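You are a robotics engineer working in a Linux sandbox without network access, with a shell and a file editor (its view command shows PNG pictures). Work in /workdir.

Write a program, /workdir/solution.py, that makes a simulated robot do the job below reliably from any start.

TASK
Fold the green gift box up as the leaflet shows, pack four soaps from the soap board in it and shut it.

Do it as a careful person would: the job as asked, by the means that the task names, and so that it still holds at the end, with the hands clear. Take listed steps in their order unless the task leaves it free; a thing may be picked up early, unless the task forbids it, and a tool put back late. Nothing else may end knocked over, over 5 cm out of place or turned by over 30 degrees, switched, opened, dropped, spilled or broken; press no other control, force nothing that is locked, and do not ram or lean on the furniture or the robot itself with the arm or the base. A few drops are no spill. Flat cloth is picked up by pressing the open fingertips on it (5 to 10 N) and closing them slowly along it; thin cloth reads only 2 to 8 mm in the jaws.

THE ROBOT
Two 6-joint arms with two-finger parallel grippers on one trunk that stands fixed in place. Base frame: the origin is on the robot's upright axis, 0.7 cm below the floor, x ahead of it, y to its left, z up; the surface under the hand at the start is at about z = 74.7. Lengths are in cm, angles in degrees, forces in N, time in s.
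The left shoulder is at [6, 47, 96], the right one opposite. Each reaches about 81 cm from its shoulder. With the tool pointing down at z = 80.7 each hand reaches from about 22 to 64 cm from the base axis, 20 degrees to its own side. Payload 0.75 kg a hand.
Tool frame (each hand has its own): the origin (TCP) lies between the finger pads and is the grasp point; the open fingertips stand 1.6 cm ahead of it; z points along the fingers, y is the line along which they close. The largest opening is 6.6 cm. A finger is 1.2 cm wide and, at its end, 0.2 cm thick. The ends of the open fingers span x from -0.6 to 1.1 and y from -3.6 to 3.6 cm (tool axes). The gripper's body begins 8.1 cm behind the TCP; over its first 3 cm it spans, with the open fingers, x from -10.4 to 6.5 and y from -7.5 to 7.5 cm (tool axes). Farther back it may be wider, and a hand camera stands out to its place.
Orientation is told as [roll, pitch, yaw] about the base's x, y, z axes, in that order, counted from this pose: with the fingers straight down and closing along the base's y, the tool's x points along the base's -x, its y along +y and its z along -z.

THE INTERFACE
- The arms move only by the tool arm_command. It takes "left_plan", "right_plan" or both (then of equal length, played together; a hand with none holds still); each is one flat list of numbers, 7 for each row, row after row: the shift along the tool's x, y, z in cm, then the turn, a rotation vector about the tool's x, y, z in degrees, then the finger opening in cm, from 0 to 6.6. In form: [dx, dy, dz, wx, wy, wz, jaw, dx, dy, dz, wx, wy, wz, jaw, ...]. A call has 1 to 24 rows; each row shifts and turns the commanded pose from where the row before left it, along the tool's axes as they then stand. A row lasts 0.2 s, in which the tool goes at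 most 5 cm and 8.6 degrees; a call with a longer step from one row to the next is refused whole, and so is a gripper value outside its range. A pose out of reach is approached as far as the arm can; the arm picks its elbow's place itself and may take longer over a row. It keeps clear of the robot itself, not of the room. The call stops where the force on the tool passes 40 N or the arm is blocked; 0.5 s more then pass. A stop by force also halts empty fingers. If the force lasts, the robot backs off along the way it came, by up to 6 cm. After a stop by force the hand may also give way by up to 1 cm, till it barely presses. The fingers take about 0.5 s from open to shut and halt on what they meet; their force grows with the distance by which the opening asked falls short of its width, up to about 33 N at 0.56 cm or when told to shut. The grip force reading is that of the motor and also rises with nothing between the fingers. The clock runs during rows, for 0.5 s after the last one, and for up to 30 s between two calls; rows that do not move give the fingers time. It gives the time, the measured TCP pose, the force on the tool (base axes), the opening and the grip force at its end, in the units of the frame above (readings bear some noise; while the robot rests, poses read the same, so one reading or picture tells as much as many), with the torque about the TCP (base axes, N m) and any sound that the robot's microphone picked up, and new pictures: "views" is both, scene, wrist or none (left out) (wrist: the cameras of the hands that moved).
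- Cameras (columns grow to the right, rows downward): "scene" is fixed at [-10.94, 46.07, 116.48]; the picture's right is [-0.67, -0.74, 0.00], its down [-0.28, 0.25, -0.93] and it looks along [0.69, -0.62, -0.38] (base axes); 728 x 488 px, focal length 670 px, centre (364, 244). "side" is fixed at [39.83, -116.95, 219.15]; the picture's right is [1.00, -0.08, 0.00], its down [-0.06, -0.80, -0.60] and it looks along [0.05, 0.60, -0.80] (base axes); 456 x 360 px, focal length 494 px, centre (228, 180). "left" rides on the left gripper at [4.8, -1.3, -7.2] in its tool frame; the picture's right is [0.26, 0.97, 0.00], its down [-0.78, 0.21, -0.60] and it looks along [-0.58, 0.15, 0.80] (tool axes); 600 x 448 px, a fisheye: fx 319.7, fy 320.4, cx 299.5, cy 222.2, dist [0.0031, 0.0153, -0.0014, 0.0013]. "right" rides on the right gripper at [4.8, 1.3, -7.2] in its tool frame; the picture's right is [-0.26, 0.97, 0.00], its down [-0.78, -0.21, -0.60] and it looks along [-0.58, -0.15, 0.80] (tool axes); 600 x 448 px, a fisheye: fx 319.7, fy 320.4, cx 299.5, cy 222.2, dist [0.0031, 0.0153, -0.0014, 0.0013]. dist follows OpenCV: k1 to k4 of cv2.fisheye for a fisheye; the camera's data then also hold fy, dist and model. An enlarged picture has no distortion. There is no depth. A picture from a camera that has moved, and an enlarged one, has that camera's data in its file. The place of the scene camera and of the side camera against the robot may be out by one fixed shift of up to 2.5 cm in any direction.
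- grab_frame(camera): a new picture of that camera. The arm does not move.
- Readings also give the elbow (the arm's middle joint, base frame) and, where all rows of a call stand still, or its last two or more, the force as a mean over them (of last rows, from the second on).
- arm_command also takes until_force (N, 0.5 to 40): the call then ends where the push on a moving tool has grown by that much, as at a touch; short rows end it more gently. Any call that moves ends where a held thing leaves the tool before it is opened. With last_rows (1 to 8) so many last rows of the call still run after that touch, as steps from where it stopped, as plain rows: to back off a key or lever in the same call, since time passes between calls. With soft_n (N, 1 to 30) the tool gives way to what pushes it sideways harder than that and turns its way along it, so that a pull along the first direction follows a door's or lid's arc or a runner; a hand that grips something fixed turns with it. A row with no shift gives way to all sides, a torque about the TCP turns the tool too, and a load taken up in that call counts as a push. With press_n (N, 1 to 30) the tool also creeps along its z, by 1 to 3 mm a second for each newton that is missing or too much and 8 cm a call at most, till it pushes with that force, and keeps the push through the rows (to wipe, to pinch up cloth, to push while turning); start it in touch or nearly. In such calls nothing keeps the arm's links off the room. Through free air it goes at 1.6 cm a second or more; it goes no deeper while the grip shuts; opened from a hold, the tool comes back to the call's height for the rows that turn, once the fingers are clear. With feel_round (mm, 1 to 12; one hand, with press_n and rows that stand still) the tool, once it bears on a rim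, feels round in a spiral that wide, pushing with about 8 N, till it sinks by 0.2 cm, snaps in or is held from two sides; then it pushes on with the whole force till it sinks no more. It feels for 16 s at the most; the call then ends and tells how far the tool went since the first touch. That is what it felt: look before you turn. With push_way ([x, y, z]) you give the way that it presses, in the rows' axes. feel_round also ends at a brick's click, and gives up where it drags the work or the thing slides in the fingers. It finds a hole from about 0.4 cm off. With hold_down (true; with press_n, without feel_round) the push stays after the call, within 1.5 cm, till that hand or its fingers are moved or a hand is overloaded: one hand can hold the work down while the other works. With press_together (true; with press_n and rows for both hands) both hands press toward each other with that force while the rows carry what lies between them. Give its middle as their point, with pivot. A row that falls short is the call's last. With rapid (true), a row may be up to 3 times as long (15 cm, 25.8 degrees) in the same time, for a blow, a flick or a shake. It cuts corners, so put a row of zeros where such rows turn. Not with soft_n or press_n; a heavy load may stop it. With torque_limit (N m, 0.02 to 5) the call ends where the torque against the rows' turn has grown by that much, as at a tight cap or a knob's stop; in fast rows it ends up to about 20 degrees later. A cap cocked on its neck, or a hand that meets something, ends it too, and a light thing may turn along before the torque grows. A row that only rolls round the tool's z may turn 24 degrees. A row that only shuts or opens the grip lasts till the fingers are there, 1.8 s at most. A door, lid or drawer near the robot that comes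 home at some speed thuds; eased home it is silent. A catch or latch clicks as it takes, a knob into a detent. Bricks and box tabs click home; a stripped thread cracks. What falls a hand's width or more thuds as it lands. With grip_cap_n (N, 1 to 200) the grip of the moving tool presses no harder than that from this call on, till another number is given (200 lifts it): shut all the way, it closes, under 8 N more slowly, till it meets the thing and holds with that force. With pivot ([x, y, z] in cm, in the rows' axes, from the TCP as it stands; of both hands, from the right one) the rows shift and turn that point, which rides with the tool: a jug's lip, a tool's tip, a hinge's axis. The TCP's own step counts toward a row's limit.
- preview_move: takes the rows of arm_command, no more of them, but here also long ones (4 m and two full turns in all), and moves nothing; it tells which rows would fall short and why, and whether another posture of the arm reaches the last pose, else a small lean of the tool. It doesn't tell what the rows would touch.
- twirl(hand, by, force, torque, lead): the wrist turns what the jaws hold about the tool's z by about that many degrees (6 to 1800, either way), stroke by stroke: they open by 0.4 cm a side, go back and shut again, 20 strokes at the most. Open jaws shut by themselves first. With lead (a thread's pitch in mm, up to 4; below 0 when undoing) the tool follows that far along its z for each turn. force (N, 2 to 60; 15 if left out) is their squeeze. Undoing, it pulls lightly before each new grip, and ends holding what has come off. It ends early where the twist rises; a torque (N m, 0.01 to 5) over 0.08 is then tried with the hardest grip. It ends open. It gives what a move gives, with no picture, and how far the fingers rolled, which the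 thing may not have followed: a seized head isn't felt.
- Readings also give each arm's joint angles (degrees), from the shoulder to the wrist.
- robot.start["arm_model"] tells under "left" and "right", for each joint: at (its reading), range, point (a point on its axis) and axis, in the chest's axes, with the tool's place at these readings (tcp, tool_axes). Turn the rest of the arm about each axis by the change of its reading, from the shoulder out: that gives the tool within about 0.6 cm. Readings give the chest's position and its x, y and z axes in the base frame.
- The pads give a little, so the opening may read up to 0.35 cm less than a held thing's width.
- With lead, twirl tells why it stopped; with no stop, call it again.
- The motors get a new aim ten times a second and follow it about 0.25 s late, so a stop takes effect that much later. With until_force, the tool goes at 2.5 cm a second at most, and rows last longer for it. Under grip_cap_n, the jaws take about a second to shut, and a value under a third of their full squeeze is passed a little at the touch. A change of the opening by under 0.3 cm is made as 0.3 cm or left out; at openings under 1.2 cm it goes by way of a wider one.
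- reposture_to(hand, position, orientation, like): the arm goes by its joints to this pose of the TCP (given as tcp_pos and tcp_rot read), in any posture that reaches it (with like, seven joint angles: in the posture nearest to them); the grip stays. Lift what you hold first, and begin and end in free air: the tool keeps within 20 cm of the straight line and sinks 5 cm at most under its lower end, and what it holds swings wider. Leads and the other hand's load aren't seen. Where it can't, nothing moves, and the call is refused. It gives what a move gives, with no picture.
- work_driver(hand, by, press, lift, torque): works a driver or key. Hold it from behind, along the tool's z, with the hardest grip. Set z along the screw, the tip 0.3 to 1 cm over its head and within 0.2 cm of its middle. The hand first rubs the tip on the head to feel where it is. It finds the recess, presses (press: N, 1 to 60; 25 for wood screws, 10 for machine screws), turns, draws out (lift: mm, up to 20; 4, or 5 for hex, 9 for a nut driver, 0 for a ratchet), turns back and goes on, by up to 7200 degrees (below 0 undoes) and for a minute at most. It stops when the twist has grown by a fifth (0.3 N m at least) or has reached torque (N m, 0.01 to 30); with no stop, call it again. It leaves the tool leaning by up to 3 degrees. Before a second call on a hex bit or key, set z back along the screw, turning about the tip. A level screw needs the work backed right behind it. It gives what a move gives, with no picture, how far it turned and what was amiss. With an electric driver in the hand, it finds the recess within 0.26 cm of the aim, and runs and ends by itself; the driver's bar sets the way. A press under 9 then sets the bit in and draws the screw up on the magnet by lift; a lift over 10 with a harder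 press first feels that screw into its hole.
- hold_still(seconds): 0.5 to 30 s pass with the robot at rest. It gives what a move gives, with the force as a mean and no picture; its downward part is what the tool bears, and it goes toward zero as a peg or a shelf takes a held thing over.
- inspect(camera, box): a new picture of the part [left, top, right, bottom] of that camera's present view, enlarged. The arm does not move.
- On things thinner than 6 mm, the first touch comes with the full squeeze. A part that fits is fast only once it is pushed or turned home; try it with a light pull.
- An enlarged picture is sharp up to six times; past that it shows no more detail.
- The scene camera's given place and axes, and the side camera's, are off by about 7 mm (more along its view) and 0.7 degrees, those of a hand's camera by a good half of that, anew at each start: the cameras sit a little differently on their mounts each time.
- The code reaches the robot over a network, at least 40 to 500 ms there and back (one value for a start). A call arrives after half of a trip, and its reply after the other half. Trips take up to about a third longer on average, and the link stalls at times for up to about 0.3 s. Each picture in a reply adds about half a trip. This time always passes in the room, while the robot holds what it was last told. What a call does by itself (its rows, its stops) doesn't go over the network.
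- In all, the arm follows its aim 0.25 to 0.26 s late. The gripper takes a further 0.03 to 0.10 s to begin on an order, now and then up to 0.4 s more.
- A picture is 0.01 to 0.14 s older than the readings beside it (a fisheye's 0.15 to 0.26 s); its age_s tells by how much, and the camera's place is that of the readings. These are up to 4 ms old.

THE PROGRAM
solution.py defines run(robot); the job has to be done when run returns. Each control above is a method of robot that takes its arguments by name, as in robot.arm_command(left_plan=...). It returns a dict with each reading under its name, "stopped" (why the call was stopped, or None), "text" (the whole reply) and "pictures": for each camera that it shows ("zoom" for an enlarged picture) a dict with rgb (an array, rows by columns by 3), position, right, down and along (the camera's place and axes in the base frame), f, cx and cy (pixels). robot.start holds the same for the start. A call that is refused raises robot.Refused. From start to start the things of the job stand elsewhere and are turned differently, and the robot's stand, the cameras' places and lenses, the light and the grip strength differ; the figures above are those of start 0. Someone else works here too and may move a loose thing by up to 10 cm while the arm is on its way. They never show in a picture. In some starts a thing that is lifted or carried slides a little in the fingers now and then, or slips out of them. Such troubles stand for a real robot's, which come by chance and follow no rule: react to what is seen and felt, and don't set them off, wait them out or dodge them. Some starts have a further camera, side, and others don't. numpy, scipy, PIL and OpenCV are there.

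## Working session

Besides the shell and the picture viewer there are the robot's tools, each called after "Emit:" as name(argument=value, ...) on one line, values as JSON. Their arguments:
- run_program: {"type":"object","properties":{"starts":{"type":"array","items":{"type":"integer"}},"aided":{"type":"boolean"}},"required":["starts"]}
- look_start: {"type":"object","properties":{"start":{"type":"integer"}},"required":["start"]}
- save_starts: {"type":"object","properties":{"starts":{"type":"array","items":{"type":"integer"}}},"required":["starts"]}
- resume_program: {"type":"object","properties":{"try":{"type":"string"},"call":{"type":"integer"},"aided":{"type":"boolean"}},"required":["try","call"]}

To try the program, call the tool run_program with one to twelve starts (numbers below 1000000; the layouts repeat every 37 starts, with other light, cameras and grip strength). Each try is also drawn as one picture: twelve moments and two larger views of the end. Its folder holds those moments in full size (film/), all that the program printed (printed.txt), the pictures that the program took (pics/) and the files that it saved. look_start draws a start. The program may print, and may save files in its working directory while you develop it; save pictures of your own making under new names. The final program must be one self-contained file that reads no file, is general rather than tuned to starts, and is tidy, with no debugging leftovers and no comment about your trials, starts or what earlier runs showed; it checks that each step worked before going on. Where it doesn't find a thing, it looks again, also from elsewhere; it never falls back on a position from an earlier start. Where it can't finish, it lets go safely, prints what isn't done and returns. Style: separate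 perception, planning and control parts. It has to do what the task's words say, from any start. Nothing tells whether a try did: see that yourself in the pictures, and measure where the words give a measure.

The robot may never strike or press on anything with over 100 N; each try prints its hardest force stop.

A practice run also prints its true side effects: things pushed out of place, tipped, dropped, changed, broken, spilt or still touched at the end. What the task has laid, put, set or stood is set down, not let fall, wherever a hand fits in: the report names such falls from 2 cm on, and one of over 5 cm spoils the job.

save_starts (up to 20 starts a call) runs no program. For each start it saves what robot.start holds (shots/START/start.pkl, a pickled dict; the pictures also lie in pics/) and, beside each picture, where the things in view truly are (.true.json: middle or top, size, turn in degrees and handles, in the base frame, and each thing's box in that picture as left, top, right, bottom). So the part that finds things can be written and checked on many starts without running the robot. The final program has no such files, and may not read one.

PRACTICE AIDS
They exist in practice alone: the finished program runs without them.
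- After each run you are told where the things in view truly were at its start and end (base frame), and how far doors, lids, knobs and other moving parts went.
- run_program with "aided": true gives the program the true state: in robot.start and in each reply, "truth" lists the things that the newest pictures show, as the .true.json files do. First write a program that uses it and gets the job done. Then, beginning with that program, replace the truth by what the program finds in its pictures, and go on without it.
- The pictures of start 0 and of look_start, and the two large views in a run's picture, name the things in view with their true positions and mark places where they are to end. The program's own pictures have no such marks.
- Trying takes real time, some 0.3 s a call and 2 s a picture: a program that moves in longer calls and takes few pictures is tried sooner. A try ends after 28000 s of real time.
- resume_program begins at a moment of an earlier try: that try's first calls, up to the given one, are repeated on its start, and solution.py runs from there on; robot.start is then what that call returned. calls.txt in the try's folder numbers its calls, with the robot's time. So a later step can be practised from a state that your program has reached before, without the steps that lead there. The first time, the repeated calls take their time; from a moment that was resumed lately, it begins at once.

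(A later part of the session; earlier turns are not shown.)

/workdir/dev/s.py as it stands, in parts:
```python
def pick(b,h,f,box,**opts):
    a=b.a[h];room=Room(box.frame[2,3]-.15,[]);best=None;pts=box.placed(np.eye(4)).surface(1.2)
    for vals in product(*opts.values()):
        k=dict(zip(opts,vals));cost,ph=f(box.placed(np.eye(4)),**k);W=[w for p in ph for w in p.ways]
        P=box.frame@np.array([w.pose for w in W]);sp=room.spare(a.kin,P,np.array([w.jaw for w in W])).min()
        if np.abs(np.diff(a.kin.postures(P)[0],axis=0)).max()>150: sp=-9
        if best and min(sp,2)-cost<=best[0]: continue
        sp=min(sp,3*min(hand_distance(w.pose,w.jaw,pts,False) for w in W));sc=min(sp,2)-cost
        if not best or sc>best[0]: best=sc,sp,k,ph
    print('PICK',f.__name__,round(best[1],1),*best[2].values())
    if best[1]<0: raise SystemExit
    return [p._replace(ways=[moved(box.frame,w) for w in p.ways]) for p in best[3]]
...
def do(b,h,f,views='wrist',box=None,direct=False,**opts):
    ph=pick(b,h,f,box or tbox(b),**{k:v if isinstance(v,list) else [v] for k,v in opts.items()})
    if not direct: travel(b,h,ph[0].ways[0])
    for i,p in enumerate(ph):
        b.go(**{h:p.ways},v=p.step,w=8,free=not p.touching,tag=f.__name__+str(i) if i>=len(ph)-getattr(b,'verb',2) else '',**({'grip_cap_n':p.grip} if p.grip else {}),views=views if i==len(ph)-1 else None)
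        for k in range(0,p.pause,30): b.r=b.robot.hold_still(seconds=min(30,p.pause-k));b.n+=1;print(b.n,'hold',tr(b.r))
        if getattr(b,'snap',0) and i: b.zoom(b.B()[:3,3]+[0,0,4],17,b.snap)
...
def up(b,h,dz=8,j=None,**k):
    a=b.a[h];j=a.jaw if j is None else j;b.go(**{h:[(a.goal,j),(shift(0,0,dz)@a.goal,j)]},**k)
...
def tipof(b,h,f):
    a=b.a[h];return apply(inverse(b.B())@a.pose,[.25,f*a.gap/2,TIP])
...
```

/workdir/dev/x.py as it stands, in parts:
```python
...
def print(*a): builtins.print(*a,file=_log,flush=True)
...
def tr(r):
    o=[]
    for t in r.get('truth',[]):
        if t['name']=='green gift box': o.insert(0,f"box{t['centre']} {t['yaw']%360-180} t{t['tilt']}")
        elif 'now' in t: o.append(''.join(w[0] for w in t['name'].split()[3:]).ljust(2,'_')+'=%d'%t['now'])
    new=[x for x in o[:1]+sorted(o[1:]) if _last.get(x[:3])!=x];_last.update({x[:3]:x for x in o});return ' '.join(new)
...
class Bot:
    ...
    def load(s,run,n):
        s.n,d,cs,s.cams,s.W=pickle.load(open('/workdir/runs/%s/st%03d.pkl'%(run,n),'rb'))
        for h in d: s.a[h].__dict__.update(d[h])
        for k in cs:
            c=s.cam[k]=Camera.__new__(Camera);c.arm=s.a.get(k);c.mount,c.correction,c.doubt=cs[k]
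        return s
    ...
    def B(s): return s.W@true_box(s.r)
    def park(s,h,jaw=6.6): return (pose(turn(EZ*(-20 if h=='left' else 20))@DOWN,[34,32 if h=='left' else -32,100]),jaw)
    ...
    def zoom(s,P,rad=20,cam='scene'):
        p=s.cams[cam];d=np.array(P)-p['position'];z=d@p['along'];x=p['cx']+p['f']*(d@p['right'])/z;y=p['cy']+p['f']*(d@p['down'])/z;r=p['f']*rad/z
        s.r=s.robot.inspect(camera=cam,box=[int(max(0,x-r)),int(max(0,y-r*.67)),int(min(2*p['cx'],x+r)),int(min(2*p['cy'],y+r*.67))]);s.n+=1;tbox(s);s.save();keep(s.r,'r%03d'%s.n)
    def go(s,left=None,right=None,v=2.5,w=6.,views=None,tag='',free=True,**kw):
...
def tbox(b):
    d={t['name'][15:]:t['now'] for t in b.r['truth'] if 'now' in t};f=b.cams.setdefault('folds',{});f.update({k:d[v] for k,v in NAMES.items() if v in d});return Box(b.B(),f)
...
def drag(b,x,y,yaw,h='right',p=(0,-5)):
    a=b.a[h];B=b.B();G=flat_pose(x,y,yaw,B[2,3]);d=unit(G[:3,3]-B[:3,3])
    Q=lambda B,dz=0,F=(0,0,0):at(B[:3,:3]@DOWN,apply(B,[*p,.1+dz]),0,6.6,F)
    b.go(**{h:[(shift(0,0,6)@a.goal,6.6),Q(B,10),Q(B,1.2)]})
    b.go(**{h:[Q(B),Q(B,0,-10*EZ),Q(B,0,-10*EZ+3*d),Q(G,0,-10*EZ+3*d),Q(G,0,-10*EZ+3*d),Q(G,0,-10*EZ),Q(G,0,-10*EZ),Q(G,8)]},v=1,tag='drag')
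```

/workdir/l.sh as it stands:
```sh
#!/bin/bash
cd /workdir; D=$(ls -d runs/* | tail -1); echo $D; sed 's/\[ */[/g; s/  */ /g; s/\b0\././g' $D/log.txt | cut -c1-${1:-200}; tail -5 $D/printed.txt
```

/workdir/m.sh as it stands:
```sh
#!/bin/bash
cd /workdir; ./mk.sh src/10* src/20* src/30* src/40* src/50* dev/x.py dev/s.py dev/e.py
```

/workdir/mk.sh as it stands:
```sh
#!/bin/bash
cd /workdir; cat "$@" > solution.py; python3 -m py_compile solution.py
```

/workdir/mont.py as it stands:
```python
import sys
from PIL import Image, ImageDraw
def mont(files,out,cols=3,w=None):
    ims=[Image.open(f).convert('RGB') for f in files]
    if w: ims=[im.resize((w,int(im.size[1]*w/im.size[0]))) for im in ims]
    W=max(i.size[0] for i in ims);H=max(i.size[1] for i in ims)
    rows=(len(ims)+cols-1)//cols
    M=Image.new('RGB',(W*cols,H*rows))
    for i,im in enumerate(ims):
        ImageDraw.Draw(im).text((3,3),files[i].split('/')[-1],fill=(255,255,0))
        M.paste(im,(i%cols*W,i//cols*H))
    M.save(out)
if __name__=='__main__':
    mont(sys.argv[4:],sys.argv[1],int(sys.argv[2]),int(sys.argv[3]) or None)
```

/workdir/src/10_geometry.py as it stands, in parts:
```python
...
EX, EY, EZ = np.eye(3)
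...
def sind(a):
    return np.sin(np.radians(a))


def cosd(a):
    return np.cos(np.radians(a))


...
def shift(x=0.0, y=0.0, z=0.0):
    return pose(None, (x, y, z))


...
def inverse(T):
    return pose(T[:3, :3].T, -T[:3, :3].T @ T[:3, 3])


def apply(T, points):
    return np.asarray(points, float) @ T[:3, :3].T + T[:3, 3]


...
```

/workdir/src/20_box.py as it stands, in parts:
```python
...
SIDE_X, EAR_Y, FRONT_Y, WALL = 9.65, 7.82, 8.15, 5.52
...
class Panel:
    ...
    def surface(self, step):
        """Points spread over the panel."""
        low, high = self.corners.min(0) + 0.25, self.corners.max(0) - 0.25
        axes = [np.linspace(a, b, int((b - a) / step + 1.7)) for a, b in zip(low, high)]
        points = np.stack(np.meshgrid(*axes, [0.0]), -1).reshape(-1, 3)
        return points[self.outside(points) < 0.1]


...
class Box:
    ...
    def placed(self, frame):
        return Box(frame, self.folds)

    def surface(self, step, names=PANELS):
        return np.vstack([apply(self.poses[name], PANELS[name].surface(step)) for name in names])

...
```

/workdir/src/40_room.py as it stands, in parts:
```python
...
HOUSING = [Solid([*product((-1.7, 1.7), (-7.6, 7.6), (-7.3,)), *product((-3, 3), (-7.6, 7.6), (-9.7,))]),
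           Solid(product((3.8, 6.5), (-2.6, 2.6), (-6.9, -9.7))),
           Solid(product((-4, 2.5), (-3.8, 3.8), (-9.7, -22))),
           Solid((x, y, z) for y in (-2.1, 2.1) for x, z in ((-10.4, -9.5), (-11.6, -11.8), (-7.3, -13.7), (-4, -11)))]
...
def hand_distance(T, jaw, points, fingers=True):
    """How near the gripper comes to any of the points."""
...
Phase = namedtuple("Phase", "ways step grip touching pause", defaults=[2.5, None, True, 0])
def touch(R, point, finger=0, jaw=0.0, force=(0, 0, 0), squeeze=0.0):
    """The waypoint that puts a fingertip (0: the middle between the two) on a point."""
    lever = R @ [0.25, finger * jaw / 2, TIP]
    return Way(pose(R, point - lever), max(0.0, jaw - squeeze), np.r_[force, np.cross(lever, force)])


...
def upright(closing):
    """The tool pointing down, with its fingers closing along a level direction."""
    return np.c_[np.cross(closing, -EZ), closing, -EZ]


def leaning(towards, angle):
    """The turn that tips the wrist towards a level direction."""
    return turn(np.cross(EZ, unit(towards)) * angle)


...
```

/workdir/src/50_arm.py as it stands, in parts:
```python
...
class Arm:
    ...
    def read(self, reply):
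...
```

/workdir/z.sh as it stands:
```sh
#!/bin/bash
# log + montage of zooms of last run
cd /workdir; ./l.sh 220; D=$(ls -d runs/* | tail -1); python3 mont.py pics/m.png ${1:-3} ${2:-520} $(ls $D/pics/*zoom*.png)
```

View /workdir/pics/m.png

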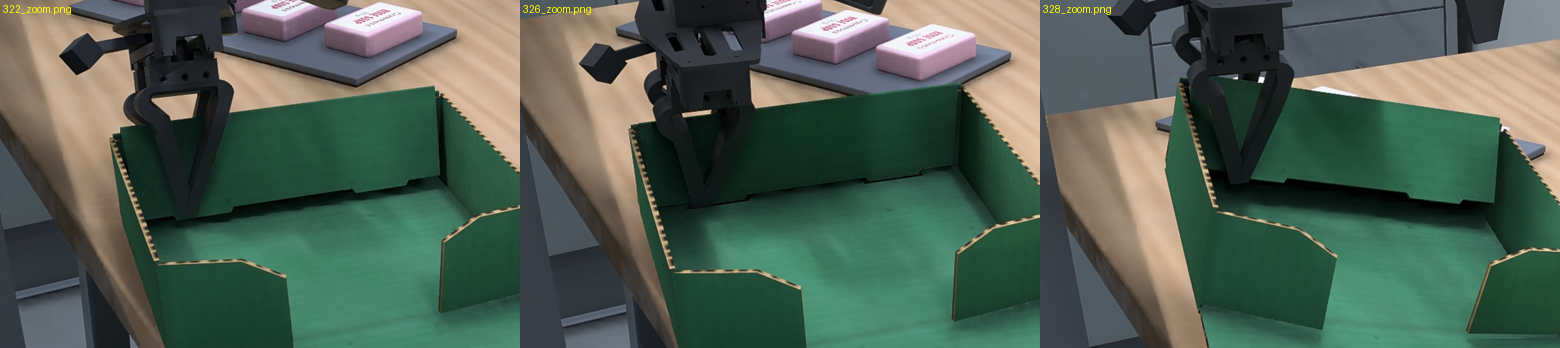

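```bash
cd /workdir && python3 - <<'EOF'
s=open('dev/s.py').read()
s=s.replace("best=None;pts=box.placed(np.eye(4)).surface(1.2)","best=None;pts=box.placed(np.eye(4)).surface(1.2)\n    o=b.a['left' if h=='right' else 'right'];op=apply(inverse(box.frame)@o.pose,np.vstack([(S.corners[:,None]*k+S.corners*(1-k)).reshape(-1,3) for S in HOUSING for k in (.25,.5)]))")
s=s.replace("sp=min(sp,3*min(hand_distance(w.pose,w.jaw,pts,False) for w in W));","sp=min(sp,3*min(hand_distance(w.pose,w.jaw,pts,False) for w in W),min(hand_distance(w.pose,w.jaw,op) for w in W)-2);")
open('dev/s.py','w').write(s)
EOF
cat > dev/e.py <<'EOF'
def run(robot):
    b=Bot(robot).load('037_start4',266);b.quiet=1;b.verb=1
    a=b.a['left'];b.go(left=[(shift(z=-.8)@a.goal,0,a.f)]*2,tag='down')
    for P in (8,16,24,32):
        do(b,'right',pin,p=[[6,7.8,5.7]],lean=[20,30,40],head=[-90,-60,-30,0],spin=[0,90,180,-90],P=P,views=None) if P==8 else b.go(right=[(b.a['right'].goal,0,b.a['right'].f*P/(P-8))]*3,tag='P')
        print(tipof(b,'right',0))
    b.zoom(b.B()[:3,3]+[0,4,4],15)
    b.r=robot.hold_still(seconds=6);b.n+=1;print(tr(b.r))
    up(b,'right',tag='up')
    b.go(left=[(a.goal,a.jaw),(a.goal,6),(a.goal,6)],tag='end');b.zoom(b.B()[:3,3]+[0,4,4],15)
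EOF
./m.sh
```

```text
(no output)
```

Emit:
resume_program(try="037_start4", call=266, aided=true)

```text
start 4: the program ran to its end; ended at 985 s after 1 calls; force stops 0; side effects: gift box is still touched; gift box front is still touched; gift box inner is still touched; picture: runs/038_start4/film.png
truly, at the start (base frame, cm): green gift box middle [42.7, -7.5, 74.9], turned 177.0 degrees; soap middle [38.5, 33.1, 76.6], turned -148.0 degrees; green gift box inside top [42.7, -7.6, 75.1], turned 177.0 degrees; soap middle [47.3, 20.7, 76.6], turned -147.0 degrees; soap middle [42.3, 26.4, 76.6], turned -144.0 degrees; soap middle [33.5, 38.8, 76.6], turned -143.0 degrees; green gift box right front ear middle [30.9, 4.0, 74.9], turned to -0.0 degrees (shut 90.0, open 0.0); green gift box right side middle [30.3, -6.8, 74.9], turned to 0.0 degrees (shut 90.0, open 0.0); green gift box front wall middle [43.3, 3.4, 74.9], turned to -0.0 degrees (shut 90.0, open 0.0); green gift box wall top middle [43.5, 6.5, 74.9], turned to -0.0 degrees (shut 90.0, open 0.0); green gift box inner wall middle [43.7, 9.6, 74.9], turned to -0.0 degrees (shut 90.0, open 0.0); green gift box right back ear middle [29.7, -17.5, 74.9], turned to 0.0 degrees (shut 90.0, open 0.0); green gift box back wall middle [42.0, -18.4, 74.9], turned to -0.0 degrees (shut 90.0, open 0.0); green gift box left front ear middle [55.7, 2.5, 74.9], turned to -0.0 degrees (shut 90.0, open 0.0); green gift box left side middle [55.1, -8.2, 74.9], turned to 0.0 degrees (shut 90.0, open 0.0); soap board middle [40.4, 29.7, 75.2], turned -145.0 degrees
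truly, at the end (base frame, cm): green gift box middle [33.2, -7.8, 75.3], turned 180.0 degrees; soap middle [38.5, 33.1, 76.6], turned -148.0 degrees; green gift box inside top [33.2, -8.0, 75.4], turned 180.0 degrees; soap middle [47.3, 20.7, 76.6], turned -147.0 degrees; soap middle [42.3, 26.4, 76.6], turned -144.0 degrees; soap middle [33.5, 38.8, 76.6], turned -143.0 degrees; green gift box right front ear middle [26.5, -0.1, 78.4], turned to 90.0 degrees (shut 90.0, open 0.0); green gift box front wall middle [33.3, 0.2, 78.4], turned to 90.5 degrees (shut 90.0, open 0.0); green gift box inner wall middle [33.3, -0.4, 78.7], turned to 120.2 degrees (shut 90.0, open 0.0); green gift box wall top middle [33.3, -0.2, 81.3], turned to 59.3 degrees (shut 90.0, open 0.0); green gift box right side middle [23.5, -7.8, 78.0], turned to 87.8 degrees (shut 90.0, open 0.0); green gift box left front ear middle [40.1, -0.2, 78.5], turned to 90.0 degrees (shut 90.0, open 0.0); green gift box right back ear middle [26.2, -16.7, 77.8], turned to 70.6 degrees (shut 90.0, open 0.0); green gift box left side middle [43.0, -8.0, 78.1], turned to 87.8 degrees (shut 90.0, open 0.0); green gift box back wall middle [33.1, -18.7, 74.9], turned to 2.3 degrees (shut 90.0, open 0.0); green gift box left back ear middle [40.0, -16.4, 77.8], turned to 79.0 degrees (shut 90.0, open 0.0)
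truly, parts that move: green gift box right front ear turns from 90 (shut) to 0 (open) degrees: -0 at the start, -0 to 94.9 on the way, 90 at the end; green gift box right side turns from 90 (shut) to 0 (open) degrees: 0 at the start, 0 to 87.8 on the way, 87.8 at the end; green gift box front wall turns from 90 (shut) to 0 (open) degrees: -0 at the start, -0 to 91.1 on the way, 90.5 at the end; green gift box wall top turns from 90 (shut) to 0 (open) degrees: -0 at the start, -0 to 59.3 on the way, 59.3 at the end; green gift box inner wall turns from 90 (shut) to 0 (open) degrees: -0 at the start, -0 to 123 on the way, 120.2 at the end; green gift box right back ear turns from 90 (shut) to 0 (open) degrees: 0 at the start, 0 to 70.6 on the way, 70.6 at the end; green gift box back wall turns from 90 (shut) to 0 (open) degrees: -0 at the start, -1.6 to 2.7 on the way, 2.3 at the end; green gift box left front ear turns from 90 (shut) to 0 (open) degrees: -0 at the start, -0 to 90 on the way, 90 at the end
```

```bash
cd /workdir && ./z.sh 2 620
```

```text
runs/038_start4
267 down l e [-.3 .5 -.8] F [-1 2 3] gap .85 32.9 box[33.2, -7.8, 75.3] .0 t2 bw=2 fw=90 iw=120 l_=0 lbe=79 ls=87 rbe=70 rfe=90 rs=87 wt=59
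PICK pin -1.2 [6, 7.8, 5.7] 40 -30 0 8ls: cannot access 'runs/038_start4/pics/*zoom*.png': No such file or directory
Traceback (most recent call last):
  File "/workdir/mont.py", line 14, in <module>
    mont(sys.argv[4:],sys.argv[1],int(sys.argv[2]),int(sys.argv[3]) or None)
    ~~~~^^^^^^^^^^^^^^^^^^^^^^^^^^^^^^^^^^^^^^^^^^^^^^^^^^^^^^^^^^^^^^^^^^^^
  File "/workdir/mont.py", line 6, in mont
    W=max(i.size[0] for i in ims);H=max(i.size[1] for i in ims)
ValueError: max() iterable argument is empty
```

```bash
cd /workdir && sed -i 's/p=\[\[6,7.8,5.7\]\],lean=\[20,30,40\],head=\[-90,-60,-30,0\]/p=[[8.3,7.8,5.7]],lean=[25,35,45],head=[-110,-90,-60,-30,0]/' dev/e.py && sed -i 's/for w in W)-2);/for w in W[1:])-1);/' dev/s.py && ./m.sh && ls runs/037_start4/*.pkl | tr '\n' ' '
```

```text
runs/037_start4/r263.pkl runs/037_start4/r267.pkl runs/037_start4/r269.pkl runs/037_start4/st258.pkl runs/037_start4/st259.pkl runs/037_start4/st260.pkl runs/037_start4/st261.pkl runs/037_start4/st262.pkl runs/037_start4/st263.pkl runs/037_start4/st264.pkl runs/037_start4/st265.pkl runs/037_start4/st266.pkl runs/037_start4/st267.pkl runs/037_start4/st268.pkl runs/037_start4/st269.pkl 
```

Emit:
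resume_program(try="037_start4", call=266, aided=true)

```text
start 4: the program ran to its end; ended at 1010 s after 12 calls; force stops 0; side effects: gift box front is still touched; gift box roll is still touched; picture: runs/039_start4/film.png
truly, at the start (base frame, cm): green gift box middle [42.7, -7.5, 74.9], turned 177.0 degrees; soap middle [38.5, 33.1, 76.6], turned -148.0 degrees; green gift box inside top [42.7, -7.6, 75.1], turned 177.0 degrees; soap middle [47.3, 20.7, 76.6], turned -147.0 degrees; soap middle [42.3, 26.4, 76.6], turned -144.0 degrees; soap middle [33.5, 38.8, 76.6], turned -143.0 degrees; green gift box right front ear middle [30.9, 4.0, 74.9], turned to -0.0 degrees (shut 90.0, open 0.0); green gift box right side middle [30.3, -6.8, 74.9], turned to 0.0 degrees (shut 90.0, open 0.0); green gift box front wall middle [43.3, 3.4, 74.9], turned to -0.0 degrees (shut 90.0, open 0.0); green gift box wall top middle [43.5, 6.5, 74.9], turned to -0.0 degrees (shut 90.0, open 0.0); green gift box inner wall middle [43.7, 9.6, 74.9], turned to -0.0 degrees (shut 90.0, open 0.0); green gift box right back ear middle [29.7, -17.5, 74.9], turned to 0.0 degrees (shut 90.0, open 0.0); green gift box back wall middle [42.0, -18.4, 74.9], turned to -0.0 degrees (shut 90.0, open 0.0); green gift box left front ear middle [55.7, 2.5, 74.9], turned to -0.0 degrees (shut 90.0, open 0.0); green gift box left side middle [55.1, -8.2, 74.9], turned to 0.0 degrees (shut 90.0, open 0.0); soap board middle [40.4, 29.7, 75.2], turned -145.0 degrees
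truly, at the end (base frame, cm): green gift box middle [33.2, -8.3, 74.9], turned 179.0 degrees; soap middle [38.5, 33.1, 76.6], turned -148.0 degrees; green gift box inside top [33.2, -8.4, 75.1], turned 179.0 degrees; soap middle [47.3, 20.7, 76.6], turned -147.0 degrees; soap middle [42.3, 26.4, 76.6], turned -144.0 degrees; soap middle [33.5, 38.8, 76.6], turned -143.0 degrees; green gift box right front ear middle [26.3, -0.2, 78.0], turned to 85.8 degrees (shut 90.0, open 0.0); green gift box front wall middle [33.3, 1.4, 77.3], turned to 57.5 degrees (shut 90.0, open 0.0); green gift box inner wall middle [33.3, 0.2, 80.9], turned to 73.1 degrees (shut 90.0, open 0.0); green gift box wall top middle [33.3, 2.8, 79.9], turned to 35.1 degrees (shut 90.0, open 0.0); green gift box right side middle [23.3, -8.2, 77.7], turned to 83.9 degrees (shut 90.0, open 0.0); green gift box left front ear middle [40.4, -0.2, 78.0], turned to 83.5 degrees (shut 90.0, open 0.0); green gift box left side middle [43.2, -8.4, 77.7], turned to 83.3 degrees (shut 90.0, open 0.0); green gift box right back ear middle [25.9, -17.0, 77.9], turned to 70.7 degrees (shut 90.0, open 0.0); green gift box left back ear middle [40.2, -16.7, 78.0], turned to 79.0 degrees (shut 90.0, open 0.0); green gift box back wall middle [33.1, -19.2, 74.9], turned to -0.0 degrees (shut 90.0, open 0.0)
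truly, parts that move: green gift box right front ear turns from 90 (shut) to 0 (open) degrees: -0 at the start, -0 to 90 on the way, 85.8 at the end; green gift box right side turns from 90 (shut) to 0 (open) degrees: 0 at the start, 0 to 88 on the way, 83.9 at the end; green gift box front wall turns from 90 (shut) to 0 (open) degrees: -0 at the start, -0 to 90.5 on the way, 57.5 at the end; green gift box wall top turns from 90 (shut) to 0 (open) degrees: -0 at the start, -0 to 62.6 on the way, 35.1 at the end; green gift box inner wall turns from 90 (shut) to 0 (open) degrees: -0 at the start, -0 to 120.5 on the way, 73.1 at the end; green gift box right back ear turns from 90 (shut) to 0 (open) degrees: 0 at the start, 0 to 70.7 on the way, 70.7 at the end; green gift box back wall turns from 90 (shut) to 0 (open) degrees: -0 at the start, -0 to 2.7 on the way, -0 at the end; green gift box left front ear turns from 90 (shut) to 0 (open) degrees: -0 at the start, -0 to 90 on the way, 83.5 at the end
```

```bash
cd /workdir && ./z.sh 2 620
```

```text
runs/039_start4
267 down l e [-.3 .5 -.8] F [-1 2 3] gap .85 32.9 box[33.2, -7.8, 75.3] .0 t2 bw=2 fw=90 iw=120 lbe=79 lfe=90 ls=87 rbe=70 rfe=90 rs=87 wt=59
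PICK pin .8 [8.3, 7.8, 5.7] 45 -60 90 8
270 pin1 r e [-.4 -. -.4] F [0 -2 16] gap .0 .1 box[33.1, -7.9, 75.2] .0 t2 bw=0 iw=119 lfe=89 rfe=89
[8.01 7.76 5.63]
271 P r e [-.4 -.1 -.4] F [-2 -1 21] gap .0 .1 box[33.1, -7.8, 75.2] .0 t2 ls=88 rfe=90 rs=88 wt=60
[8.01 7.73 5.64]
272 P r e [-.4 -.1 -.5] F [0 0 27] gap .0 .1 box[33.1, -7.8, 75.2] -1.0 t2
[8. 7.73 5.6 ]
273 P r e [-.4 -.1 -.4] F [7 4 31] gap .0 .1 iw=118 rfe=89
[8.04 7.77 5.61]
box[33.1, -7.8, 75.1] -1.0 t1 iw=117 wt=62
276 up r e [-.4 -.2 -1.7] F [0 1 -4] gap .0 .0 box[33.1, -7.9, 75.1] -1.0 t1
277 end l e [-.3 .2 -.8] F [-1 3 0] gap 6.05 .1 box[33.2, -8.3, 74.9] -1.0 t0 fw=57 iw=73 lfe=83 ls=83 rfe=85 rs=83 wt=35
```

```bash
cd /workdir; for r in 034 035; do echo == $r; sed -n '/^def run/,$p' runs/${r}_start4/solution.py; sed 's/\[ */[/g; s/  */ /g; s/\b0\././g' runs/${r}_start4/log.txt | cut -c1-170; done
```

```text
== 034
def run(robot):
    b=Bot(robot).load('033_start4',255);b.quiet=1;b.verb=4
    up(b,'right',10);box=tbox(b)
    do(b,'right',tuck,flip=-1,part=0,box=box,views=None,a0=98,lean=10);b.zoom(b.B()[:3,3]+[0,4,4],15)
    a=b.a['left'];b.go(left=[(a.goal@shift(z=-10),6),b.park('left')])
    do(b,'right',tuck,flip=-1,part=1,box=box,direct=True,a0=98,lean=10)
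    b.zoom(b.B()[:3,3],15)
PICK tuck 6.4 -1 0 98 10
259 tuck0 r e [.4 .3 1.7] F [-4 -6 21] gap 6.35 .0 box[36.3, -21.9, 74.9] 2.0 t0 bw=0 fw=92 iw=82 lbe=79 lfe=104 ls=81 rbe=69 rfe=104 rs=81 wt=15
260 tuck1 r e [.7 1.6 3.1] F [5 7 18] gap 5.03 .2 iw=85 lfe=103 ls=82 rs=82
PICK tuck 6.4 -1 1 98 10
 !! ['stopped in row 7 (right hand): the force on the tool passed its limit at 44 N (the readings are from after the stop); the commanded pose is now the measured one']
263 tuck0 r e [.5 1.7 4.3] F [-2 -2 2] gap 3.23 .2 box[35.1, -20.5, 74.9] 1.0 t0 fw=83 iw=87 lfe=88 rbe=70 rfe=88 wt=12
 !! ['stopped in row 8 (right hand): the force on the tool passed its limit at 54 N (the readings are from after the stop); the commanded pose is now the measured one']
264 tuck1 r e [.6 1.5 4.3] F [-2 -1 4] gap 2.3 3.7 box[35.1, -20.6, 74.9] .0 t0 fw=79 iw=95 lfe=87 ls=83 rfe=87 rs=83 wt=13
265 tuck2 r e [. -.2 -.4] F [0 0 -4] gap 3.0 .0 box[34.6, -22.3, 74.9] 1.0 t0 fw=66 iw=68 lfe=85 rfe=86 wt=7
== 035
def run(robot):
    b=Bot(robot).load('033_start4',203);b.quiet=1;b.verb=1
    fold(b,'top',24,width=6.02,top=0)
    b.verb=2
    do(b,'right',straddle,s=1,flip=1,lean=[0,15],views=None);b.verb=3
    do(b,'left',roll,flip=1);b.zoom(b.B()[:3,3]+[0,4,4],15);b.verb=1
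    up(b,'right',10,5,tag='rel')
    do(b,'right',straddle,s=-1,flip=-1,lean=[0,15],views=None)
    do(b,'left',roll,flip=1,start=85,end=110,direct=True,views=None)
    up(b,'right',10,5,tag='rel');box=tbox(b);b.verb=4
    do(b,'right',tuck,flip=-1,part=0,box=box,views=None,a0=105,lean=10,u=6);b.zoom(b.B()[:3,3]+[0,4,4],15)
    a=b.a['left'];b.go(left=[(a.goal@shift(z=-10),6),b.park('left')])
    do(b,'right',tuck,flip=-1,part=1,box=box,direct=True,a0=105,lean=10,u=6)
    b.zoom(b.B()[:3,3],15)
PICK lift 3.0 top 1 0 6.02 0
210 lift5 r e [. -. -.4] F [0 0 -3] gap 6.58 .1 box[37.0, -19.7, 74.9] 2.0 t0 fw=0 iw=5 lbe=79 lfe=78 ls=83 rbe=78 rfe=79 rs=83 wt=1
PICK lift 3.4 top 1 0 6.02 0
217 lift5 r e [.1 -.2 -.3] F [1 1 -4] gap 6.53 .0 box[36.9, -20.6, 74.9] 2.0 t0 iw=13 wt=3
PICK lift 3.9 top 1 0 6.02 0
224 lift5 r e [. -. -.4] F [1 0 -3] gap 6.6 .1 box[36.7, -21.6, 74.9] 3.0 t0 iw=21 wt=4
PICK straddle 6.9 1 1 0
227 straddle1 r e [-.2 -.1 -.1] F [3 2 21] gap 5.58 .0 bw=0 l_=0 llw=0
228 straddle2 r e [-.1 -.1 -. ] F [7 2 20] gap 3.0 6.2 ls=92
PICK roll 2.0 1
232 roll2 l e [.1 .3 -.4] F [-5 12 2] gap 2.92 .1 box[36.4, -24.0, 74.9] 6.0 t0 fw=24 iw=54 lfe=80 ls=88 wt=20
233 roll3 l e [.5 .5 -.4] F [-6 15 4] gap 5.58 1.2 fw=14 iw=105 ls=90 wt=21
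234 roll4 l e [.4 .2 . ] F [-4 13 6] gap 5.4 .4 fw=8 iw=125 wt=19
236 rel r e [-.1 .1 -. ] F [1 1 -4] gap 5.0 .1 box[35.8, -24.5, 74.9] 6.0 t0 fw=2 ls=83 wt=14
PICK straddle .6 -1 -1 0
240 straddle2 r e [-.4 -.2 . ] F [-2 0 17] gap 2.55 4.6 box[35.7, -24.6, 74.9] 5.0 t0 iw=123 rs=91
PICK roll 1.1 1 85 110
241 roll0 l e [.4 -.1 .4] F [2 -2 3] gap 5.05 .1 fw=6 iw=153 lfe=83 rfe=86 wt=15
 !! ['stopped in row 1 (right hand): the force on the tool passed its limit at 54 N (the readings are from after the stop); the commanded pose is now the measured one']
242 rel r e [-1. -.2 -9.8] F [-2 -1 13] gap 4.85 .0 box[36.0, -24.5, 74.9] 6.0 t0 fw=5 rs=85 wt=14
PICK tuck 6.9 -1 0 105 10 6
245 tuck0 r e [.4 .2 1.2] F [1 -3 15] gap 6.35 .0 box[36.0, -24.1, 74.9] 6.0 t0 fw=4 iw=154 rfe=88 rs=83 wt=20
246 tuck1 r e [.5 1.3 2.4] F [1 3 14] gap 4.85 .0 box[36.0, -24.0, 75.0] 6.0 t0 fw=2 rfe=85 wt=25
PICK tuck 6.2 -1 1 105 10 6
249 tuck0 r e [-.2 . -.4] F [1 1 2] gap 2.33 .7 box[34.1, -22.5, 74.9] -6.0 t0 fw=5 iw=92 lfe=98 rs=74 wt=10
250 tuck1 r e [-.3 -.1 -.7] F [3 3 3] gap .2 33.1 box[34.2, -22.8, 75.0] -6.0 t1 bw=-1 lfe=100
251 tuck2 r e [-.2 -. -.4] F [1 0 -5] gap 3.0 .0 box[34.2, -22.8, 74.9] -6.0 t0 bw=0 lfe=83 ls=81
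```

```bash
cd /workdir && for r in 030 031; do echo == $r; sed -n '/^def run/,$p' runs/${r}_start4/solution.py; sed 's/\[ */[/g; s/  */ /g; s/\b0\././g' runs/${r}_start4/log.txt | cut -c1-130 | head -36; done; grep -n "unfold" runs/*/log.txt | sed 's/\[ */[/g; s/  */ /g; s/\b0\././g' | cut -c1-170 | head
```

```text
== 030
def run(robot):
    b=Bot(robot).load('025_start4',85);b.quiet=1;b.cams['folds']={('side',-1):67,('side',1):67}
    drag(b,42,-24,0,p=(0,-11))
    for s in (1,-1): fold(b,('side',s),85,top=167,along=[0,-4,4])
    do(b,'left',pin,p=(-5,17,0),lean=[20,30,40],head=[90,110],spin=[90,-90,180],views=None);b.verb=1
    for s,t in ((1,-1),(-1,-1),(-1,1),(1,1)): do(b,'right',ear,s=s,t=t,flip=FL,lean=LE,top=142 if t<0 else 125)
    up(b,'left',10);b.go(left=b.park('left'));b.verb=2
    for n in (('wing',1),('wing',-1),'flap'): fold(b,n,91,top=176)
    fold(b,'top',24,width=6.02,top=0)
    b.zoom(b.B()[:3,3]+[0,-8,0],24)
87 drag r e [.2 -. .1] F [0 1 -4] gap 6.55 .0 box[42.5, -22.7, 74.9] -1.0 t0 bw=0 fw=0 l_=0 lbe=0 lf=0 llw=0 ls=67 rbe=0 rlw=0 rs=
PICK lift 2.7 ('side', 1) -1 0 167 0
92 lift3 r e [.7 .1 .9] F [8 -2 18] gap 1.43 9.7 box[41.7, -22.7, 74.9] .0 t0 iw=0 lbe=-7 lfe=-7 ls=141 rfe=0 rs=66 wt=0
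93 lift4 r e [-.1 .2 -.4] F [-1 0 -4] gap 6.55 .1 box[41.3, -22.8, 74.9] .0 t0 lbe=0 lfe=0 ls=77
PICK lift 2.6 ('side', 1) -1 0 167 0
98 lift3 r e [.6 .1 .9] F [8 1 19] gap 1.48 10.2 box[40.3, -22.9, 74.9] 1.0 t0 lbe=-8 lfe=-8 ls=141
99 lift4 r e [. .1 -.3] F [0 0 -4] gap 6.55 .0 box[40.0, -22.9, 74.9] 1.0 t0 lbe=0 lfe=0 ls=80
PICK lift 2.4 ('side', 1) -1 0 167 0
104 lift3 r e [.7 .2 1. ] F [7 -2 22] gap 1.5 11.5 box[39.4, -22.9, 74.9] 1.0 t0 lbe=-7 lfe=-7 ls=141
105 lift4 r e [-.1 .1 -.2] F [1 2 -3] gap 6.6 .0 box[39.1, -23.0, 74.9] 1.0 t0 lbe=0 lfe=0 ls=81
PICK lift 2.4 ('side', 1) -1 0 167 0
110 lift3 r e [.7 .2 1. ] F [10 1 19] gap 1.5 11.1 box[38.4, -23.0, 74.9] 1.0 t0 lbe=-8 lfe=-8 ls=141
111 lift4 r e [-. -.1 -.2] F [0 0 -4] gap 6.6 .0 box[38.0, -23.2, 74.9] 2.0 t0 lbe=0 lfe=0 ls=82
PICK lift 2.3 ('side', 1) -1 0 167 0
116 lift3 r e [.6 .1 .9] F [9 -1 21] gap 1.4 10.1 box[37.1, -23.3, 74.9] 3.0 t0 lbe=-9 lfe=-9 ls=142
117 lift4 r e [-.1 .2 -.2] F [0 0 -4] gap 6.58 .1 box[36.8, -23.3, 74.9] 3.0 t0 lbe=0 lfe=0 ls=82
PICK lift 2.2 ('side', 1) -1 0 167 0
122 lift3 r e [.8 .2 1. ] F [10 0 19] gap 1.4 10.9 box[36.2, -23.4, 74.9] 3.0 t0 lbe=-8 lfe=-8 ls=141
123 lift4 r e [-.1 .1 -.2] F [-1 -1 -4] gap 6.55 .1 box[35.8, -23.5, 74.9] 3.0 t0 lbe=0 lfe=0 ls=83
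PICK lift .9 ('side', -1) -1 0 167 0
129 lift3 r e [-.8 -. .5] F [-13 -6 32] gap 1.88 13.8 box[36.3, -23.5, 74.9] 3.0 t0 rbe=-14 rfe=-14 rs=144
 !! ['stopped in row 2 (right hand): the force on the tool passed its limit at 49 N (the readings are from after the stop); the co
130 lift4 r e [3.2 .2 -6.4] F [1 -2 11] gap 3.58 .1 box[36.6, -23.4, 74.9] 3.0 t0 rbe=-3 rfe=-3 rs=122
PICK pin 3.6 (-5, 17, 0) 20 90 -90
132 pin0 l e [-.5 .1 -.2] F [1 -2 3] gap .0 25.9 box[36.4, -23.5, 75.2] 3.0 t1 bw=-1 rbe=-4 rfe=-4 rs=135
133 pin1 l e [-.5 .2 -.1] F [2 -4 12] gap .0 25.3 box[36.4, -23.5, 75.1] 3.0 t1
PICK ear 8.5 1 -1 1 0 142
139 ear3 r e [-.1 -.1 -.2] F [0 1 -4] gap 2.52 .0 box[36.9, -23.3, 75.0] 4.0 t0 bw=0 fw=-1 lbe=73
PICK ear 1.8 -1 -1 1 0 142
144 ear3 r e [.1 .2 .1] F [0 0 -4] gap 2.5 .0 box[36.8, -23.4, 75.0] 4.0 t0 fw=0 rbe=73 rs=76
PICK ear 1.7 -1 1 -1 0 125
 !! ['right hand out of reach, approached as far as the arm can: row 2 (row 2: the arm would meet the other arm; short by .6 cm an
== 031
def run(robot):
    b=Bot(robot).load('030_start4',105);b.quiet=1
    for k in ({},{'hold':40},{'cycles':5}): do(b,'right',lift,name=('side',-1),flip=FL,lean=LE,top=140,**k)
    do(b,'left',pin,p=(0,18,0),lean=[40],head=[90,110],spin=[90,-90,180],views=None);b.verb=1
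    for s,t in ((1,-1),(-1,-1),(-1,1),(1,1)): do(b,'right',ear,s=s,t=t,flip=FL,lean=LE,top=140)
    up(b,'left',10);b.go(left=b.park('left'));b.verb=2
    fold(b,'top',24,width=6.02,top=0)
    b.verb=4
    do(b,'right',pin,p=(2,-4,0),lean=[15],head=[-90],spin=[90,-90],P=15,jaw=0,views=None)
    do(b,'left',roll,flip=FL,side=[0,10,20]);b.zoom(b.B()[:3,3]+[0,4,4],15)
PICK lift 3.2 ('side', -1) 1 0 140
110 lift3 r e [-.4 -. . ] F [-6 -3 19] gap 2.62 .6 box[39.4, -23.0, 74.9] 1.0 t0 bw=0 fw=0 iw=0 lbe=0 lfe=0 ls=81 rbe=-1 rfe=-1 rs
111 lift4 r e [-. -. .2] F [0 0 -5] gap 6.6 .0 box[39.9, -22.9, 74.9] 1.0 t0 ls=80 rs=73
PICK lift 3.9 ('side', -1) 1 0 140 40
117 lift3 r e [-.4 -.1 . ] F [-6 -2 18] gap 2.85 .0 rbe=-4 rfe=-4 rs=136
118 lift4 r e [.1 -.2 .1] F [0 0 -5] gap 6.6 .1 box[40.4, -22.8, 74.9] 1.0 t0 rbe=0 rfe=0 rs=81
PICK lift 3.7 ('side', -1) 1 0 140 5
 !! ['stopped in row 16 (right hand): the force on the tool passed its limit at 48 N (the readings are from after the stop); the c
123 lift3 r e [-.8 .1 1.2] F [-6 -4 3] gap 5.28 .1 box[41.5, -22.4, 75.7] 2.0 t4 rs=106
124 lift4 r e [-.1 -.1 -.3] F [-1 0 -5] gap 6.55 .0 box[41.5, -22.4, 74.9] 2.0 t0 rs=81
PICK pin 3.1 (0, 18, 0) 40 90 -90
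126 pin0 l e [-.4 . -.6] F [-6 7 3] gap .0 26.1 
127 pin1 l e [-.4 . -.1] F [-2 4 16] gap .0 25.3 
PICK ear 6.5 1 -1 1 0 140
132 ear3 r e [-.1 -.1 -.3] F [0 0 -4] gap 2.5 .0 box[41.6, -22.4, 74.9] 2.0 t0 l_=0 lbe=72 llw=0 ls=81
PICK ear 4.6 -1 -1 1 0 140
137 ear3 r e [. .1 . ] F [1 1 -5] gap 2.52 .1 rbe=72 rlw=1
PICK ear 4.0 -1 1 -1 0 140
143 ear3 r e [-. . -.3] F [0 0 -4] gap 2.5 .0 box[41.6, -22.5, 74.9] 2.0 t0 rfe=73
PICK ear .8 1 1 -1 0 140
148 ear3 r e [-.2 . -.6] F [0 0 -4] gap 2.52 .1 box[41.3, -22.5, 75.0] 1.0 t0 lfe=73
PICK lift 2.9 top 1 0 6.02 0
155 lift3 r e [. -.1 -. ] F [7 7 21] gap 6.15 5.2 box[41.2, -22.4, 74.9] 1.0 t0 iw=20 wt=18
156 lift4 r e [-.1 -.1 -.5] F [1 0 -4] gap 6.6 .1 box[41.1, -22.5, 74.9] 2.0 t0 iw=4 wt=3
PICK lift 3.3 top 1 0 6.02 0
161 lift3 r e [-.1 .1 -.1] F [3 3 10] gap 5.53 4.7 box[41.1, -22.8, 74.9] 2.0 t0 iw=23 rfe=72 wt=23
162 lift4 r e [-. -.2 -.3] F [0 0 -4] gap 6.53 .2 box[40.9, -23.1, 74.9] 2.0 t0 iw=6 wt=6
PICK lift 3.6 top 1 0 6.02 0
167 lift3 r e [-.1 .1 -.1] F [1 4 11] gap 5.62 3.1 iw=27 wt=35
168 lift4 r e [. -.1 -.5] F [0 -1 -4] gap 6.6 .0 box[40.6, -23.5, 74.9] 2.0 t0 iw=8 wt=12
PICK lift 3.9 top 1 0 6.02 0
173 lift3 r e [-.2 . -.1] F [2 2 15] gap 5.08 1.8 box[40.6, -24.1, 74.9] 2.0 t0 iw=28 lfe=72 wt=38
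174 lift4 r e [-.1 -.1 -.5] F [0 0 -3] gap 6.58 .1 box[40.4, -24.4, 74.9] 2.0 t0 iw=10 wt=15
PICK pin 5.9 (2, -4, 0) 15 -90 90 15 0
176 pin0 r e [-. -.1 . ] F [0 -1 4] gap .0 .0 
177 pin1 r e [-.3 -.2 -.2] F [4 -1 16] gap .0 .1 
```

```bash
cd /workdir && cat >> dev/s.py <<'EOF'
def roll2(box,flip,lean=42,u=-6):
    R=leaning(EY,lean)@upright(flip*EY)
    Q=lambda v,z,j=0,F=np.zeros(3):touch(R,np.array([u,v,z]),-flip,j,F)
    beta=box.folds['top']+box.folds['inner'];v0=13.67+6.3*cosd(beta)+1
    arc=[Q(FRONT_Y+r*cosd(e),r*sind(e),j,4*np.array([0,-sind(e),cosd(e)])) for r,e,j in zip(np.linspace(7.4,8.2,12),np.linspace(8,108,12),[0,0,0,0,0,1,2,3,4,4.6,4.6,4.6])]
    return 0,[Phase([Q(v0+1,9),Q(v0,1)],touching=False),Phase(arc[:4],1),Phase(arc[4:8],1),Phase(arc[8:10],1),Phase(arc[10:],1)]
def unlean(box,flip,l0,l1,u=-6,jaw=4.25):
    Q=lambda l:touch(leaning(EY,l)@upright(flip*EY),np.array([u,8.45,2.]),flip,jaw,-EZ*7)
    return 0,[Phase([Q(l) for l in (*np.linspace(l0,l1,3),l1)],.6)]
EOF
cat > dev/e.py <<'EOF'
def run(robot):
    b=Bot(robot).load('031_start4',174);b.quiet=1;b.verb=1
    drag(b,36,-20,0,p=(0,-2))
    do(b,'right',pin,p=[(2,-4,0)],lean=[15],head=[-90],spin=[90,-90],P=20,jaw=0,views=None);b.verb=4
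    do(b,'left',roll2,flip=1,views=None);b.verb=1
    for a in (55,70,85,100): do(b,'left',over,flip=1,a0=a,a1=a+15,direct=True,views=None);print(tipof(b,'left',-1))
    up(b,'right',10,tag='up');b.go(right=b.park('right'));b.zoom(b.B()[:3,3]+[0,4,4],15)
    a=b.a['left'];f=np.r_[0,4,-8,0,0,0]
    b.go(left=[(a.goal,a.jaw,f),(shift(y=8)@a.goal,a.jaw,f),(shift(y=8)@a.goal,a.jaw,a.f)],v=1,tag='drag');box=tbox(b)
    for l in (42,28,14): do(b,'left',unlean,flip=1,l0=l,l1=l-14,jaw=a.jaw,direct=True,views=None,box=box);print(tipof(b,'left',-1))
    b.go(left=[(a.goal,0,a.f)]*3,grip_cap_n=40,tag='shut');b.zoom(b.B()[:3,3]+[0,4,4],15)
    b.go(left=[(a.goal,a.jaw),(a.goal,6),(a.goal,6)],tag='end');b.zoom(b.B()[:3,3]+[0,4,4],15)
EOF
./m.sh
```

```text
(no output)
```

Emit:
resume_program(try="031_start4", call=174, aided=true)

```text
start 4: the program ran to its end; ended at 578 s after 21 calls; force stops 1, the hardest at 48 N; side effects: gift box inner is still touched; picture: runs/040_start4/film.png
truly, at the start (base frame, cm): green gift box middle [42.7, -7.5, 74.9], turned 177.0 degrees; soap middle [38.5, 33.1, 76.6], turned -148.0 degrees; green gift box inside top [42.7, -7.6, 75.1], turned 177.0 degrees; soap middle [47.3, 20.7, 76.6], turned -147.0 degrees; soap middle [42.3, 26.4, 76.6], turned -144.0 degrees; soap middle [33.5, 38.8, 76.6], turned -143.0 degrees; green gift box right front ear middle [30.9, 4.0, 74.9], turned to -0.0 degrees (shut 90.0, open 0.0); green gift box right side middle [30.3, -6.8, 74.9], turned to 0.0 degrees (shut 90.0, open 0.0); green gift box front wall middle [43.3, 3.4, 74.9], turned to -0.0 degrees (shut 90.0, open 0.0); green gift box wall top middle [43.5, 6.5, 74.9], turned to -0.0 degrees (shut 90.0,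 open 0.0); green gift box inner wall middle [43.7, 9.6, 74.9], turned to -0.0 degrees (shut 90.0, open 0.0); green gift box right back ear middle [29.7, -17.5, 74.9], turned to 0.0 degrees (shut 90.0, open 0.0); green gift box back wall middle [42.0, -18.4, 74.9], turned to -0.0 degrees (shut 90.0, open 0.0); green gift box left front ear middle [55.7, 2.5, 74.9], turned to -0.0 degrees (shut 90.0, open 0.0); green gift box left side middle [55.1, -8.2, 74.9], turned to 0.0 degrees (shut 90.0, open 0.0); soap board middle [40.4, 29.7, 75.2], turned -145.0 degrees
truly, at the end (base frame, cm): green gift box middle [36.8, -14.4, 74.9], turned -177.0 degrees; soap middle [38.5, 33.1, 76.6], turned -148.0 degrees; green gift box inside top [36.8, -14.6, 75.1], turned -177.0 degrees; soap middle [47.3, 20.7, 76.6], turned -147.0 degrees; soap middle [42.3, 26.4, 76.6], turned -144.0 degrees; soap middle [33.5, 38.8, 76.6], turned -143.0 degrees; green gift box right front ear middle [29.5, -7.0, 77.9], turned to 89.5 degrees (shut 90.0, open 0.0); green gift box front wall middle [36.4, -6.2, 77.7], turned to 89.2 degrees (shut 90.0, open 0.0); green gift box inner wall middle [36.5, -8.1, 78.8], turned to 110.1 degrees (shut 90.0, open 0.0); green gift box wall top middle [36.4, -6.4, 80.7], turned to 35.9 degrees (shut 90.0, open 0.0); green gift box right side middle [27.0, -15.0, 77.7], turned to 85.6 degrees (shut 90.0, open 0.0); green gift box left front ear middle [43.3, -6.2, 77.9], turned to 89.5 degrees (shut 90.0, open 0.0); green gift box right back ear middle [30.3, -23.5, 77.9], turned to 72.1 degrees (shut 90.0, open 0.0); green gift box left side middle [46.7, -13.8, 77.7], turned to 85.6 degrees (shut 90.0, open 0.0); green gift box back wall middle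 [37.5, -25.3, 74.9], turned to 0.0 degrees (shut 90.0, open 0.0); green gift box left back ear middle [44.4, -22.7, 77.9], turned to 71.9 degrees (shut 90.0, open 0.0)
truly, parts that move: green gift box right front ear turns from 90 (shut) to 0 (open) degrees: -0 at the start, -4.5 to 139.1 on the way, 89.5 at the end; green gift box right side turns from 90 (shut) to 0 (open) degrees: 0 at the start, 0 to 136.9 on the way, 85.6 at the end; green gift box front wall turns from 90 (shut) to 0 (open) degrees: -0 at the start, -3.6 to 92.3 on the way, 89.2 at the end; green gift box wall top turns from 90 (shut) to 0 (open) degrees: -0 at the start, -0.1 to 39.9 on the way, 35.9 at the end; green gift box inner wall turns from 90 (shut) to 0 (open) degrees: -0 at the start, -0 to 110.1 on the way, 110.1 at the end; green gift box right back ear turns from 90 (shut) to 0 (open) degrees: 0 at the start, -4.5 to 138.9 on the way, 72.1 at the end; green gift box back wall turns from 90 (shut) to 0 (open) degrees: -0 at the start, -1.4 to 0.5 on the way, 0 at the end; green gift box left front ear turns from 90 (shut) to 0 (open) degrees: -0 at the start, -0.4 to 136.2 on the way, 89.5 at the end
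```

```bash
cd /workdir && ./z.sh 3 520
```

```text
runs/040_start4
176 drag r e [-.1 .1 .2] F [0 0 -4] gap 6.58 .0 box[36.5, -20.4, 74.9] 2.0 t0 bw=0 fw=0 iw=10 lbe=71 lfe=72 ls=81 rbe=72 rfe=72 rs=81 wt=15
PICK pin 4.0 (2, -4, 0) 15 -90 90 20 0
179 pin1 r e [-.4 -.2 -.2] F [3 1 14] gap .0 9.6 l_=0
PICK roll2 1.8 1
182 roll21 l e [-.1 .1 -.7] F [0 3 -4] gap .0 25.3 box[36.7, -21.1, 74.9] 3.0 t0 fw=15 iw=20 wt=30
183 roll22 l e [-. -.2 .4] F [-4 10 2] gap 2.95 .1 fw=52 iw=18 lfe=77 ls=76 rfe=77 rs=76 wt=29
184 roll23 l e [-.2 -.2 .4] F [-4 10 4] gap 4.58 .2 fw=69 iw=19 lfe=82 ls=74 rfe=82 rs=74
185 roll24 l e [-.2 -.1 .3] F [-4 10 5] gap 4.6 .2 fw=83 iw=21 lfe=87 rfe=87 wt=32
PICK over 3.5 1 55 70
186 over0 l e [-.2 .1 .2] F [0 1 9] gap 4.58 1.7 fw=90 iw=24 lfe=99 ls=76 rfe=99 rs=76 wt=34
[-6.21 5.31 7.54]
PICK over 3.3 1 70 85
187 over0 l e [-.3 .2 .3] F [-2 4 13] gap 5.03 5.3 fw=91 iw=32 lfe=103 ls=77 rfe=103 rs=77 wt=39
[-6.28 5.15 6.76]
PICK over 3.1 1 85 100
188 over0 l e [-.3 -. .8] F [-1 2 17] gap 4.9 6.2 fw=92 iw=45 lfe=104 ls=78 rfe=104 rs=78 wt=36
[-6.3 4.99 6.38]
PICK over 2.9 1 100 115
189 over0 l e [-.3 -.3 1.5] F [-1 1 17] gap 4.55 7.3 iw=56 ls=79 rs=79 wt=32
[-6.31 4.98 6.11]
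190 up r e [-. -. -.] F [0 0 -4] gap .0 9.0 iw=58 ls=80 rs=80
193 drag l e [-.2 -.6 1.1] F [3 -12 15] gap 4.6 8.3 box[36.9, -14.6, 75.1] 4.0 t1 bw=-1 fw=81 iw=75 lfe=88 ls=82 rfe=88 rs=82 wt=31
PICK unlean 2.0 1 42 28 4.377799185973837
194 unlean0 l e [-.7 .8 -1.2] F [-4 8 4] gap 4.38 1.5 box[36.8, -14.4, 74.9] 3.0 t0 bw=0 fw=88 iw=105 lfe=89 ls=85 rfe=89 rs=85 wt=37
[-6.7 5.18 2.93]
PICK unlean 2.4 1 28 14 4.377799185973837
195 unlean0 l e [-.7 .7 -1.3] F [-5 9 4] gap 4.38 1.2 fw=89 iw=110 wt=35
[-6.66 4.69 1.85]
PICK unlean -3.1 1 14 0 4.377799185973837
```

```bash
cd /workdir; cat > dev/e.py <<'EOF'
def run(robot):
    b=Bot(robot).load('039_start4',273);b.quiet=1;b.verb=1
    a=b.a['left']
    for j in (1.3,1.8,1.3,1.8,2.4,1.8,1.3): b.go(left=[(a.goal,j,a.f)]*3,tag='j')
    b.zoom(b.B()[:3,3]+[0,4,4],15)
    for cap in (6,10,16): b.go(left=[(a.goal,0,a.f)]*4,tag='cap',grip_cap_n=cap)
    b.go(left=[(a.goal,3,a.f)]*3,tag='j')
    up(b,'right',tag='up')
    b.go(left=[(a.goal,a.jaw),(a.goal,6),(a.goal,6)],tag='end');b.zoom(b.B()[:3,3]+[0,4,4],15)
EOF
./m.sh
```

```text
(no output)
```

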